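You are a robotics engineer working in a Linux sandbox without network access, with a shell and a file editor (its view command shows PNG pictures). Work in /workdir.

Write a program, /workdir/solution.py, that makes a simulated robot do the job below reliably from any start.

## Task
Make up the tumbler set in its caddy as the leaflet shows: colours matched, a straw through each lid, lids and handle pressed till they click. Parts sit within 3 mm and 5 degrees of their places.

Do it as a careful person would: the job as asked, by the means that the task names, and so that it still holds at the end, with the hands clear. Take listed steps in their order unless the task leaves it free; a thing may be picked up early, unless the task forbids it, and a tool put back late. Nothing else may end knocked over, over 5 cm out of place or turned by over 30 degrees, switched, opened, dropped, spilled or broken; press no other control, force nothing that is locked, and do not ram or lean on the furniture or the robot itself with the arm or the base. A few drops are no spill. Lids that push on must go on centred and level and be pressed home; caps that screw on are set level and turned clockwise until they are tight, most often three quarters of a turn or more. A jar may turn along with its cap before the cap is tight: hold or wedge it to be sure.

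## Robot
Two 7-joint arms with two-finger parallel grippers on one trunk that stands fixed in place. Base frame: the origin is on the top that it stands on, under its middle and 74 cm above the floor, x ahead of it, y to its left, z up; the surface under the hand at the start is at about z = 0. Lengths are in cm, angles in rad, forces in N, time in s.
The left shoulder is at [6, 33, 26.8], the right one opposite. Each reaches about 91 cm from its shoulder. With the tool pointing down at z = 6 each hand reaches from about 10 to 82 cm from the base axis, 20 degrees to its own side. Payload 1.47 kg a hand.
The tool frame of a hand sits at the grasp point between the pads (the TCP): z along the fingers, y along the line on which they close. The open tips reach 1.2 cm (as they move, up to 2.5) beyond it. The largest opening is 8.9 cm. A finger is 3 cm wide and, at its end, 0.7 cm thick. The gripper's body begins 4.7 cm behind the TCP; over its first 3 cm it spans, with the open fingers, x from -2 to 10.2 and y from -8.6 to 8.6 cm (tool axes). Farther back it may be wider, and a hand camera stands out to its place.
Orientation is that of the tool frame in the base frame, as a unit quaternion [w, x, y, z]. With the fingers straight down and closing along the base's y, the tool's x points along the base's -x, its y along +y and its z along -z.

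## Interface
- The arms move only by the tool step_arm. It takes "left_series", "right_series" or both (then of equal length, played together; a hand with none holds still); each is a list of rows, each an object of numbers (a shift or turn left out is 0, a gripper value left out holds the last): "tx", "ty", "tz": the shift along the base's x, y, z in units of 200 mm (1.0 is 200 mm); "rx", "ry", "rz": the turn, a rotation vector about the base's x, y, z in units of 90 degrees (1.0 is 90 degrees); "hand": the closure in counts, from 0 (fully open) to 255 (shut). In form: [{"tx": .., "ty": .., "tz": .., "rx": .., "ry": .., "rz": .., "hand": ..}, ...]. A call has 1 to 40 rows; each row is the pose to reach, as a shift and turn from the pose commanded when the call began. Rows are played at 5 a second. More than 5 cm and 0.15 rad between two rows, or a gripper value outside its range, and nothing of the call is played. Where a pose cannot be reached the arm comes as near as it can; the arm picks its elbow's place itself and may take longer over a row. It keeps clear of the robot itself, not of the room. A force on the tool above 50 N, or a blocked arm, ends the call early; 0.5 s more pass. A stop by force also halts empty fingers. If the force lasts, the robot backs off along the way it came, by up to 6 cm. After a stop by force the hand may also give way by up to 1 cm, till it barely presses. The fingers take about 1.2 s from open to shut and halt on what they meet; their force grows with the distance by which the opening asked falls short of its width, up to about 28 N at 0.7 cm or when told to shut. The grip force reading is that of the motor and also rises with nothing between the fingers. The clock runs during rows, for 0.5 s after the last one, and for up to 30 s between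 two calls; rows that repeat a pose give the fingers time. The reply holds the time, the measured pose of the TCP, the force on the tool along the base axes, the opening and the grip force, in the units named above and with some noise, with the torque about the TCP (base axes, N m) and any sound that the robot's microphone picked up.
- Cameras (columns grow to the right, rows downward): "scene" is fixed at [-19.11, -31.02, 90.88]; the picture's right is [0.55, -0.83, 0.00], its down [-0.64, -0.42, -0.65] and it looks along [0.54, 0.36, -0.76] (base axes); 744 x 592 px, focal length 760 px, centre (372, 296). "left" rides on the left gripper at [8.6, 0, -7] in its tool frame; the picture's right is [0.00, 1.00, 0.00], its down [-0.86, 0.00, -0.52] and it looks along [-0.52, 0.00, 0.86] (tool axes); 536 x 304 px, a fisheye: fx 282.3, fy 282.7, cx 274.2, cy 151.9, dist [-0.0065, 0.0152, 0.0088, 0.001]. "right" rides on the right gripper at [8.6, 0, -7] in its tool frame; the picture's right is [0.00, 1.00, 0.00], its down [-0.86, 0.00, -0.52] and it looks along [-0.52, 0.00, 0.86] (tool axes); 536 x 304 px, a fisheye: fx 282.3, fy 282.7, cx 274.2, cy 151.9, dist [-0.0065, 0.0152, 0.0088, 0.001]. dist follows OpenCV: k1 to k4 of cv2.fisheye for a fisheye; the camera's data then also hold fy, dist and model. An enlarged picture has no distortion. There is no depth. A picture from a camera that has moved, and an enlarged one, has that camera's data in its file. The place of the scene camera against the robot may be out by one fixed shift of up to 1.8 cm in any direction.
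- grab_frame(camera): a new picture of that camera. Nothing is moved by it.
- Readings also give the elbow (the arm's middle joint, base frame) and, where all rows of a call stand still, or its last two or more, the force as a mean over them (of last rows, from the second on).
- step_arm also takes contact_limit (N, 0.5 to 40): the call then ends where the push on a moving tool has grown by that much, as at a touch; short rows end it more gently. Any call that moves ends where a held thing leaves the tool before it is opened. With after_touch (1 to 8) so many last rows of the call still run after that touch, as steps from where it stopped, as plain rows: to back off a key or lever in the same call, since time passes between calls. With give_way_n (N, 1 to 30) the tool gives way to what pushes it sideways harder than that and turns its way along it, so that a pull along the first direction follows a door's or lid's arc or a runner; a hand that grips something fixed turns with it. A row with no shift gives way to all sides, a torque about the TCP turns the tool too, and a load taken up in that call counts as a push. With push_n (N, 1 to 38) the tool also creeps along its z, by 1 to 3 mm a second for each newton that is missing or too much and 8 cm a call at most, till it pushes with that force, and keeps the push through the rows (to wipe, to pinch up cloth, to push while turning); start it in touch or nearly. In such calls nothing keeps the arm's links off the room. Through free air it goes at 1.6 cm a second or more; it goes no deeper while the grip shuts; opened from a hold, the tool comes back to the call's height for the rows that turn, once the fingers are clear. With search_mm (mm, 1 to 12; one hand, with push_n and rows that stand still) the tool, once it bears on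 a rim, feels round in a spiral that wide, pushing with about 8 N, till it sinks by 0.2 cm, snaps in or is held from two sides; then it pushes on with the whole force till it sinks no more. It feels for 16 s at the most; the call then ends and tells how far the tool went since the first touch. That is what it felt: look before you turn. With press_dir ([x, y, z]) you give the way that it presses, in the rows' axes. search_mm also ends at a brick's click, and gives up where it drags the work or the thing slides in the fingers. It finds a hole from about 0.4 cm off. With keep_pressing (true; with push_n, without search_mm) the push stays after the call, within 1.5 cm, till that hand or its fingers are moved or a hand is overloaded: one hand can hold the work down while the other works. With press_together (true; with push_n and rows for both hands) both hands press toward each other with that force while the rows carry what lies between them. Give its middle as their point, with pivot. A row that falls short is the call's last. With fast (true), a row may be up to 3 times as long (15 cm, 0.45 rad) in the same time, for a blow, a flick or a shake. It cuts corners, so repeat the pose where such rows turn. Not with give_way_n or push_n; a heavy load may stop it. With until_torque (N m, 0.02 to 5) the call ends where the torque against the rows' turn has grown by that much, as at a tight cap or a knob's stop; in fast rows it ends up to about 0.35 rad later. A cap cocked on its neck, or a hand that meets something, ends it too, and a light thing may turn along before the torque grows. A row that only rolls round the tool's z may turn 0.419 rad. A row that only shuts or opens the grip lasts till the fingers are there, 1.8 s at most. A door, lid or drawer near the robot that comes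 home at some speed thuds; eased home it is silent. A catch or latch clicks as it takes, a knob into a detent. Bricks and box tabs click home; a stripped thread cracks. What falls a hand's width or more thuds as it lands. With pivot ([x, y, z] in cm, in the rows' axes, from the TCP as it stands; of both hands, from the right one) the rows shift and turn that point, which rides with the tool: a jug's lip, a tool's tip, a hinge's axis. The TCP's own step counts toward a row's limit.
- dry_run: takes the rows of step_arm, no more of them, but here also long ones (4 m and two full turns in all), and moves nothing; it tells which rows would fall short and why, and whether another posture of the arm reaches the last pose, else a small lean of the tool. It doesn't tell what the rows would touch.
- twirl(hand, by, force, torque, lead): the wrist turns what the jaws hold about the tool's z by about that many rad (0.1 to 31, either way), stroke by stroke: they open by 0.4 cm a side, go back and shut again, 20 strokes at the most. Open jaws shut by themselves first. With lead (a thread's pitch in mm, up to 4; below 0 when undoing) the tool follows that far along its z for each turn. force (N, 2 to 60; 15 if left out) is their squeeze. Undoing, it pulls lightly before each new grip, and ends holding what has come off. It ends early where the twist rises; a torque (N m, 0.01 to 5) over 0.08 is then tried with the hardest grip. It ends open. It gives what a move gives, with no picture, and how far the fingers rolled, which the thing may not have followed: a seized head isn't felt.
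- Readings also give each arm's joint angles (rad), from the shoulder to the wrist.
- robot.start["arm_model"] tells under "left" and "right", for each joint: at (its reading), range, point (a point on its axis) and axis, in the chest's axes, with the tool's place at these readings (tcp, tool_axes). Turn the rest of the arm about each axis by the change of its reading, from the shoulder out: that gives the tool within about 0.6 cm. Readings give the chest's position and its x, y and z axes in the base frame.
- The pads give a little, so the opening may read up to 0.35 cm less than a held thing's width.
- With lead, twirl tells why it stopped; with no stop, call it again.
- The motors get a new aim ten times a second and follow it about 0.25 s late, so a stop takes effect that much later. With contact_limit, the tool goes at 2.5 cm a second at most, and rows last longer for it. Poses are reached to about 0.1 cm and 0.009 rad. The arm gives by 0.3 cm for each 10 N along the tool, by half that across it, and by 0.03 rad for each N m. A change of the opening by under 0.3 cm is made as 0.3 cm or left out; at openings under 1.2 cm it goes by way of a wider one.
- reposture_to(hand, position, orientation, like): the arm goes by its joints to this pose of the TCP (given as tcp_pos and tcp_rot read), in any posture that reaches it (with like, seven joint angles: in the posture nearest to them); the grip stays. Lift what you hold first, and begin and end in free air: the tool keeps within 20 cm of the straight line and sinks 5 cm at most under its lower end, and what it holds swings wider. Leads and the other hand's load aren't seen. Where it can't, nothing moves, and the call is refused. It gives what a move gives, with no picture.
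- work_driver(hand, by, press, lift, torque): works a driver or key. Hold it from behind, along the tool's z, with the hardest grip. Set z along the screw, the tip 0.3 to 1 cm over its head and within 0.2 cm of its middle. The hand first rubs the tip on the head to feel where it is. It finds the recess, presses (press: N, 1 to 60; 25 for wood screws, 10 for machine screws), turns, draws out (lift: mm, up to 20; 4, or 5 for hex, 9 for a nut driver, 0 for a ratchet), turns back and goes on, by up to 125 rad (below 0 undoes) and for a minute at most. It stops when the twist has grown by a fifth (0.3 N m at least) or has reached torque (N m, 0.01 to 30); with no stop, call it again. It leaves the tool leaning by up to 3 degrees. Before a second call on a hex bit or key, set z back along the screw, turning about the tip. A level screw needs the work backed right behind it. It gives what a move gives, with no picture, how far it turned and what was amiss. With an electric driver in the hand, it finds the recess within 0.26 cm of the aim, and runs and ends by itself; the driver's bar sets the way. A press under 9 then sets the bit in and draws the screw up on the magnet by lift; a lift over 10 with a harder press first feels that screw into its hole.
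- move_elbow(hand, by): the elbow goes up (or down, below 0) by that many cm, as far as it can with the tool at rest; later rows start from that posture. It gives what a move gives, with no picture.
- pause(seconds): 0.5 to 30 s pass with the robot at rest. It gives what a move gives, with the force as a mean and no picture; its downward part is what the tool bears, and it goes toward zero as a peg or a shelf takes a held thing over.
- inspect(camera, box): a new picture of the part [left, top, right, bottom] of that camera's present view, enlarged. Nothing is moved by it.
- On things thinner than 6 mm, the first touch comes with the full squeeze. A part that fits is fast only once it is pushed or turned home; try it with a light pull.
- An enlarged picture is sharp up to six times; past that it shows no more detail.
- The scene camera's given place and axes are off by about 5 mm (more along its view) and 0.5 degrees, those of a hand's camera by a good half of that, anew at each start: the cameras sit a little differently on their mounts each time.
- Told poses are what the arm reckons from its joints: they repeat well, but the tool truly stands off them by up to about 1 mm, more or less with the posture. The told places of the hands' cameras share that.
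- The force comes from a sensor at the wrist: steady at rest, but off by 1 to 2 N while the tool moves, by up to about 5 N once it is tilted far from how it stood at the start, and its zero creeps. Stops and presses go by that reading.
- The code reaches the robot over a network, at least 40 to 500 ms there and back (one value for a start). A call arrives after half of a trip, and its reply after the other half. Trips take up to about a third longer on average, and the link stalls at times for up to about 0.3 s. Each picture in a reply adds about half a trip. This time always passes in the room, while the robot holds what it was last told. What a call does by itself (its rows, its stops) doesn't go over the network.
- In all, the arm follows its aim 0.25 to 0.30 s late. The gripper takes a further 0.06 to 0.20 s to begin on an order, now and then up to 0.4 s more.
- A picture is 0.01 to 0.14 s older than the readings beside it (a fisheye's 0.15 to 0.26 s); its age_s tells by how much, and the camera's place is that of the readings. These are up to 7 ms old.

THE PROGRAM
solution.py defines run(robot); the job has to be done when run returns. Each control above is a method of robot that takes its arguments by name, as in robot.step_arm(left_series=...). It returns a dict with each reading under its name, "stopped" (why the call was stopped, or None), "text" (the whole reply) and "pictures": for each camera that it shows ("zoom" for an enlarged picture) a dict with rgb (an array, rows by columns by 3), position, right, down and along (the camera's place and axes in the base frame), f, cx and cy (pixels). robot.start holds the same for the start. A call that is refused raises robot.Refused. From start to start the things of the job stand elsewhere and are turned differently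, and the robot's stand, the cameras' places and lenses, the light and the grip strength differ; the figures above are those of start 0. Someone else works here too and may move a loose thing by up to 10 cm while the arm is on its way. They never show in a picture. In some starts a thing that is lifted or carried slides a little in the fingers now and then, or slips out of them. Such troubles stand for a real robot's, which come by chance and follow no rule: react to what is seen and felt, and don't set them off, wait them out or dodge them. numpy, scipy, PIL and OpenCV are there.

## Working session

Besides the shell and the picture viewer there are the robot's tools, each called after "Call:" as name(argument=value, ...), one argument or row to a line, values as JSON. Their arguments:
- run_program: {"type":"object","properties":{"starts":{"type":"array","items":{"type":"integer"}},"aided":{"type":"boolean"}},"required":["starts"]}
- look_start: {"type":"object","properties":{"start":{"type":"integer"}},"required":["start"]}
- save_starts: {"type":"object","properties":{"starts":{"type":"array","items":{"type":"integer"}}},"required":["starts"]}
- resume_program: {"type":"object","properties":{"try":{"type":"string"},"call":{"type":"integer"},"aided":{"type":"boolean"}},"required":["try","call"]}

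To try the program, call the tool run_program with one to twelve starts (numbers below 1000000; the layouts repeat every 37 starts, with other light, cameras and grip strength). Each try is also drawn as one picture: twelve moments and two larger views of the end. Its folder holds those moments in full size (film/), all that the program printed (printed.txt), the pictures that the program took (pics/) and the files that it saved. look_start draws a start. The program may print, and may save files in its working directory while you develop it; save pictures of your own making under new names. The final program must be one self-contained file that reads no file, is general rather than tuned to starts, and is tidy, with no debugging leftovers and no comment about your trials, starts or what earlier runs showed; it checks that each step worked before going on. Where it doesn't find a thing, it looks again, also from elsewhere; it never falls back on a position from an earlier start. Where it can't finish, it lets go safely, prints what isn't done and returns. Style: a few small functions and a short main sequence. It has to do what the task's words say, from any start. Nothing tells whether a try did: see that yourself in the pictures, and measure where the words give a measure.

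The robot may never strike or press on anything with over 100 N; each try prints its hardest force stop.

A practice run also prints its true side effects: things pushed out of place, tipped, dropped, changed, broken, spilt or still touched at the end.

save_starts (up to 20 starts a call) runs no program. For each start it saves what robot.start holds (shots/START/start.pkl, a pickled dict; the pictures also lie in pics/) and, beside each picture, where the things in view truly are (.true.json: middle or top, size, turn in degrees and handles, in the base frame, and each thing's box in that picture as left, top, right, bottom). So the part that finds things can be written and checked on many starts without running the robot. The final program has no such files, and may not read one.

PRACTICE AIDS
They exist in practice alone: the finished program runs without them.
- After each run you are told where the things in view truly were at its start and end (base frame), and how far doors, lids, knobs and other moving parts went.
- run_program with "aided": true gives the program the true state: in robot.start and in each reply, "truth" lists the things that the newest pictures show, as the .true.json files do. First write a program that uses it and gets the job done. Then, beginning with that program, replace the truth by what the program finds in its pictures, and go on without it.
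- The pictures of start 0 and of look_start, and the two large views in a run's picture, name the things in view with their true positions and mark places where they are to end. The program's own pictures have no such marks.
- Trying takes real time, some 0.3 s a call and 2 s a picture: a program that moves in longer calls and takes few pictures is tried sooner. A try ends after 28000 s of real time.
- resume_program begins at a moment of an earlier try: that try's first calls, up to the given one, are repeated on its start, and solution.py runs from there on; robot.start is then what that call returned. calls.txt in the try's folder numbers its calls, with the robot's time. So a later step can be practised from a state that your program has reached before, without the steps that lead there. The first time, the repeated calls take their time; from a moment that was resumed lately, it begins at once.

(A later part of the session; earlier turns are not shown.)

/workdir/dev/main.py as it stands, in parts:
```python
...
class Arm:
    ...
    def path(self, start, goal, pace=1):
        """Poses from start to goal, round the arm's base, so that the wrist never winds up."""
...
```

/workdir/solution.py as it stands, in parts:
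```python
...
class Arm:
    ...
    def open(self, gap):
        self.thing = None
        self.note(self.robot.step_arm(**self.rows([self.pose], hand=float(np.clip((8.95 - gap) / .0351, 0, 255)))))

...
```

View /workdir/tmp/c.png

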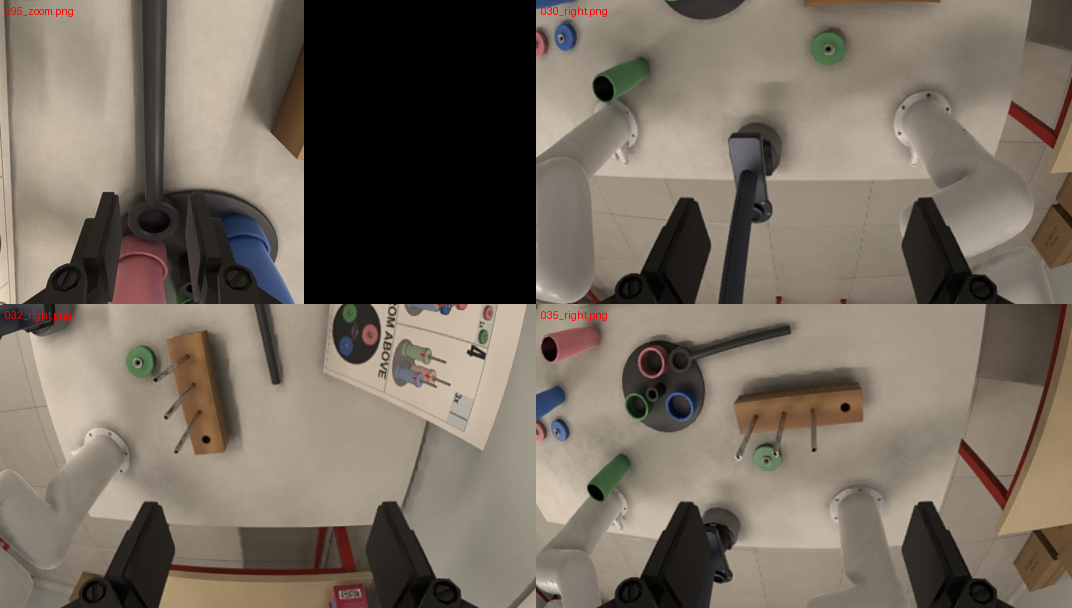

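```bash
cd /workdir && python3 - <<'E'
import glob,numpy as np
from PIL import Image, ImageDraw
fs=sorted(glob.glob('runs/047_start*/film/11_*.png'))
W,H=400,320
sheet=Image.new('RGB',(W*4,H*3))
for i,f in enumerate(fs):
    im=Image.open(f).convert('RGB').crop((70,0,570,400)).resize((W,H))
    ImageDraw.Draw(im).text((5,5),f.split('/')[1],fill='red')
    sheet.paste(im,((i%4)*W,(i//4)*H))
sheet.save('tmp/end047.png')
T={2013:((36.7,16.4,-82),[(33.1,21.0),(42.5,17.2),(34.6,11.0)],[(42.5,17.3),(33.2,21.0),(34.6,11.0)],98),
2014:((27.7,14.4,-94),[(25.2,19.6),(33.5,14.0),(24.4,9.6)],[(25.3,19.6),(24.5,9.6),(33.6,14.0)],86),
2015:((26.8,6.3,-85),[(23.5,11.1),(32.6,6.8),(24.3,1.0)],[(24.2,1.0),(32.5,6.8),(23.4,11.1)],94),
2016:((33.2,-1.2,-84),[(29.8,3.5),(38.9,-.6),(30.8,-6.5)],[(38.8,-.6),(30.7,-6.6),(29.6,3.5)],97),
2017:((32.6,1.1,-84),[(29.2,5.9),(38.4,1.8),(30.2,-4.1)],[(38.5,1.8),(29.2,5.9),(30.4,-4.0)],96),
2018:((34.7,7.2,-93),[(32.0,12.3),(40.5,6.9),(31.5,2.3)],[(31.5,2.4),(40.4,6.8),(32.0,12.3)],87),
2019:((35.6,19.9,98),[(39.3,15.3),(29.9,19.1),(37.8,25.3)],[(29.9,19.1),(37.9,25.3),(39.3,15.3)],98),
2020:((38.4,17.6,-96),[(36.1,22.9),(44.2,17.0),(35.0,13.0)],[(35.0,13.0),(36.0,23.0),(44.2,17.1)],84),
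2021:((25.4,-1.1,-91),[(22.6,4.0),(31.2,-1.3),(22.4,-6.1)],[(22.3,-6.2),(22.7,3.9),(31.2,-1.4)],89),
2022:((28.7,2.4,117),[(33.6,-.8),(23.5,-.2),(29.1,8.2)],[(33.7,-.7),(23.6,-.2),(29.1,8.3)],116),
2023:((32.4,3.7,175),[(37.6,6.2),(31.9,-2.0),(27.6,7.1)],[(37.5,6.2),(31.8,-2.0),(27.5,7.0)],175),
2024:((34.4,3.3,-83),[(31.0,8.0),(40.2,4.0),(32.1,-1.9)],[(30.9,8.0),(40.2,3.9),(32.2,-2.0)],97)}
for s,(c,t,st,h) in T.items():
    a=np.radians(c[2]+np.array([210,90,330])); seats=np.array(c[:2])+5.8*np.c_[np.cos(a),np.sin(a)]
    print(s,'tumblers mm',(10*np.linalg.norm(seats-t,axis=1)).round(1),'straws mm',(10*np.linalg.norm(np.array(st)[:,None]-seats,axis=2).min(1)).round(1),'handle deg',(h-c[2]+90)%180-90)
E
cmp solution.py runs/047_start2013/solution.py && echo "solution.py is the tested file"; grep -n "#" solution.py | grep -iv "^[0-9]*:# --\|# ---- " | cut -c1-170
```

```text
2013 tumblers mm [0.4 0.6 0.8] straws mm [1.1 0.8 0.8] handle deg 0
2014 tumblers mm [0.4 0.1 0.6] straws mm [1.4 0.4 1.1] handle deg 0
2015 tumblers mm [0.6 0.2 0.7] straws mm [1.6 0.8 0.9] handle deg -1
2016 tumblers mm [0.1 0.7 0.4] straws mm [1.7 1.7 1.9] handle deg 1
2017 tumblers mm [1.1 1.  1.1] straws mm [1.6 1.1 2.5] handle deg 0
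2018 tumblers mm [1.  0.1 0.5] straws mm [0.8 1.3 1. ] handle deg 0
2019 tumblers mm [1.3 0.4 0.4] straws mm [0.4 1.3 1.3] handle deg 0
2020 tumblers mm [0.6 0.3 0.9] straws mm [0.9 1.1 1.1] handle deg 0
2021 tumblers mm [0.3 1.  0.3] straws mm [1.7 1.3 2. ] handle deg 0
2022 tumblers mm [0.5 0.5 1. ] straws mm [1.5 0.8 1.4] handle deg -1
2023 tumblers mm [0.7 0.8 0.9] straws mm [1.6 1.2 1.5] handle deg 0
2024 tumblers mm [1.1 0.4 1.4] straws mm [0.7 1.2 0.8] handle deg 0
solution.py is the tested file
114:# Chroma (r - g, g - b) / (r + g + b) of each material, where the table counts as white.
119:# How far a fit may shift and turn a pose, along and about its own axes.
123:# At a tube's outline its shade falls (sign 1), rises (-1) or changes either way (0).
124:# It shows from above only (face 1), from below only (-1) or from all sides (0).
130:    rests = ()              # (poses it may rest in, marks that then tell it from afar), the likeliest first
131:    odd_rests = ()          # groups of such, where the marks may mislead and the outline has to decide
132:    proof = .5              # the share of its outline that a close look has to show
133:    slack = FREE            # how far such a look may move it where it does not stand plumb
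134:    turns = HEADINGS        # the turns about its axis in which it fits its seat
135:    rolls = ()              # turns about its axis, as it lies, that only a close look tells apart
252:FADES = {'dark': (55, 61), 'line': (48, 62)}    # so far ahead these shades are print on the leaflet or a box
253:FINGER_ROW = 190        # the fingers fill a hand camera's picture from this row down
286:        v = np.where((blue > 245) & (red < 235), np.minimum(v, 2 * u), v)      # glare turns blue to cyan
476:        self.thing = self.grasp = None      # what it holds, and that thing's pose in the tool frame
611:        grasp = frame(turn=np.cross(grasp[:3, 2], unit(grasp[:3, 2] * (X + Z)))) @ grasp   # the pads square it
650:            elif norm((freed - pose)[:3, 3]) < .6:      # upright, and only seen a little too near or far
673:SWINGS = np.radians([5, -5, 10, -10, 15, -15, 20, -20, 25, -25, 30, -30])    # of a load between the pads
675:LEEWAY = 1.8            # how much wider than a thing the fingers open round it
678:TRIES = 9               # for each kind of part
703:        self.shifts = cycle([0 * X, 3 * X, 2 * (X - Y - Z), 2 * (X + Y - Z)])     # each survey from other places
799:        # The leaflet and the boxes stand somewhere behind the parts.
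921:        aside = .75 * min(arm.grasp[0, 2], 0)       # a load that leans toward the camera blocks the straight view
1043:                    self.regroup(unload=misses % 4 == 0)    # a load that keeps failing is taken anew
```

View /workdir/tmp/end047.png

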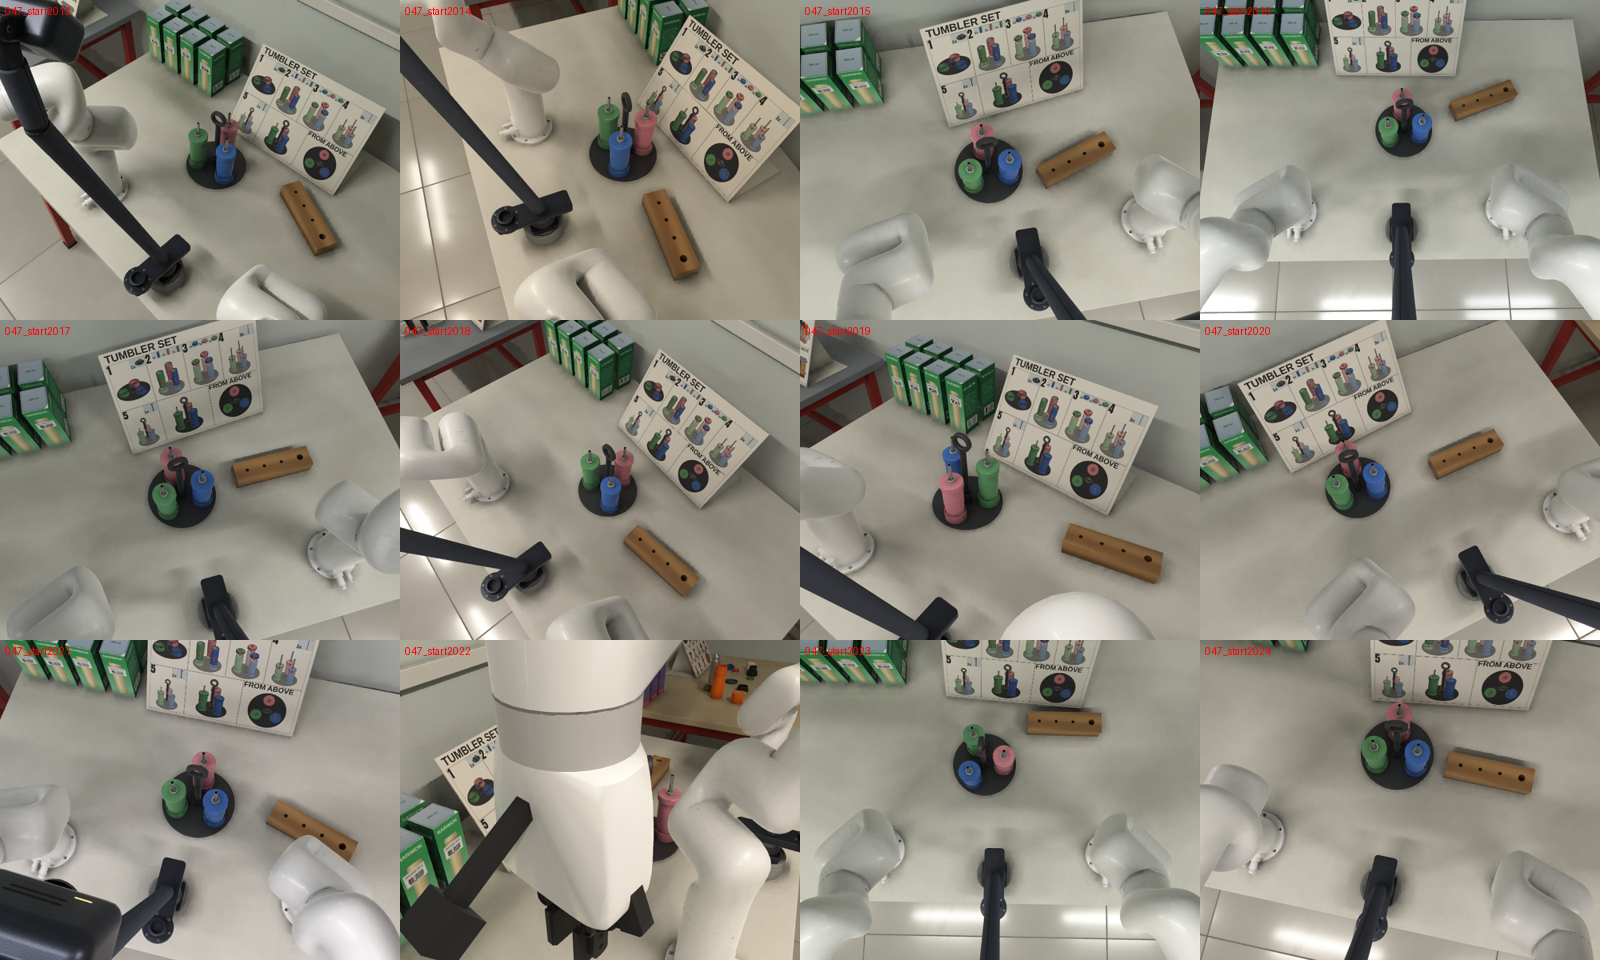

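```bash
cd /workdir && python3 - <<'E'
from PIL import Image, ImageDraw
import glob,os
ps=sorted(glob.glob('runs/047_start2022/pics/*.png'),key=lambda p:int(os.path.basename(p).split('_')[0]))
sel=[ps[-5],ps[-2],ps[-1]]
sheet=Image.new('RGB',(360*3,360))
for k,p in enumerate(sel):
    im=Image.open(p).convert('RGB').resize((360,360)); ImageDraw.Draw(im).text((5,5),os.path.basename(p),fill='red'); sheet.paste(im,(360*k,0))
sheet.save('tmp/c.png')
E
```

```text
(no output)
```

View /workdir/tmp/c.png

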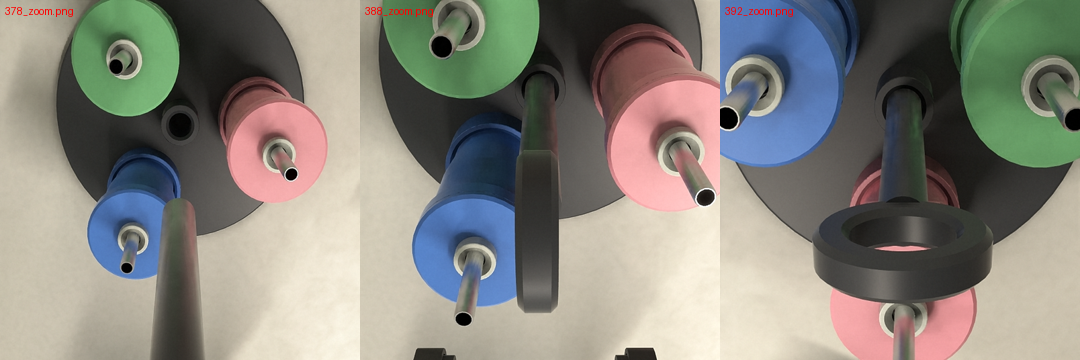

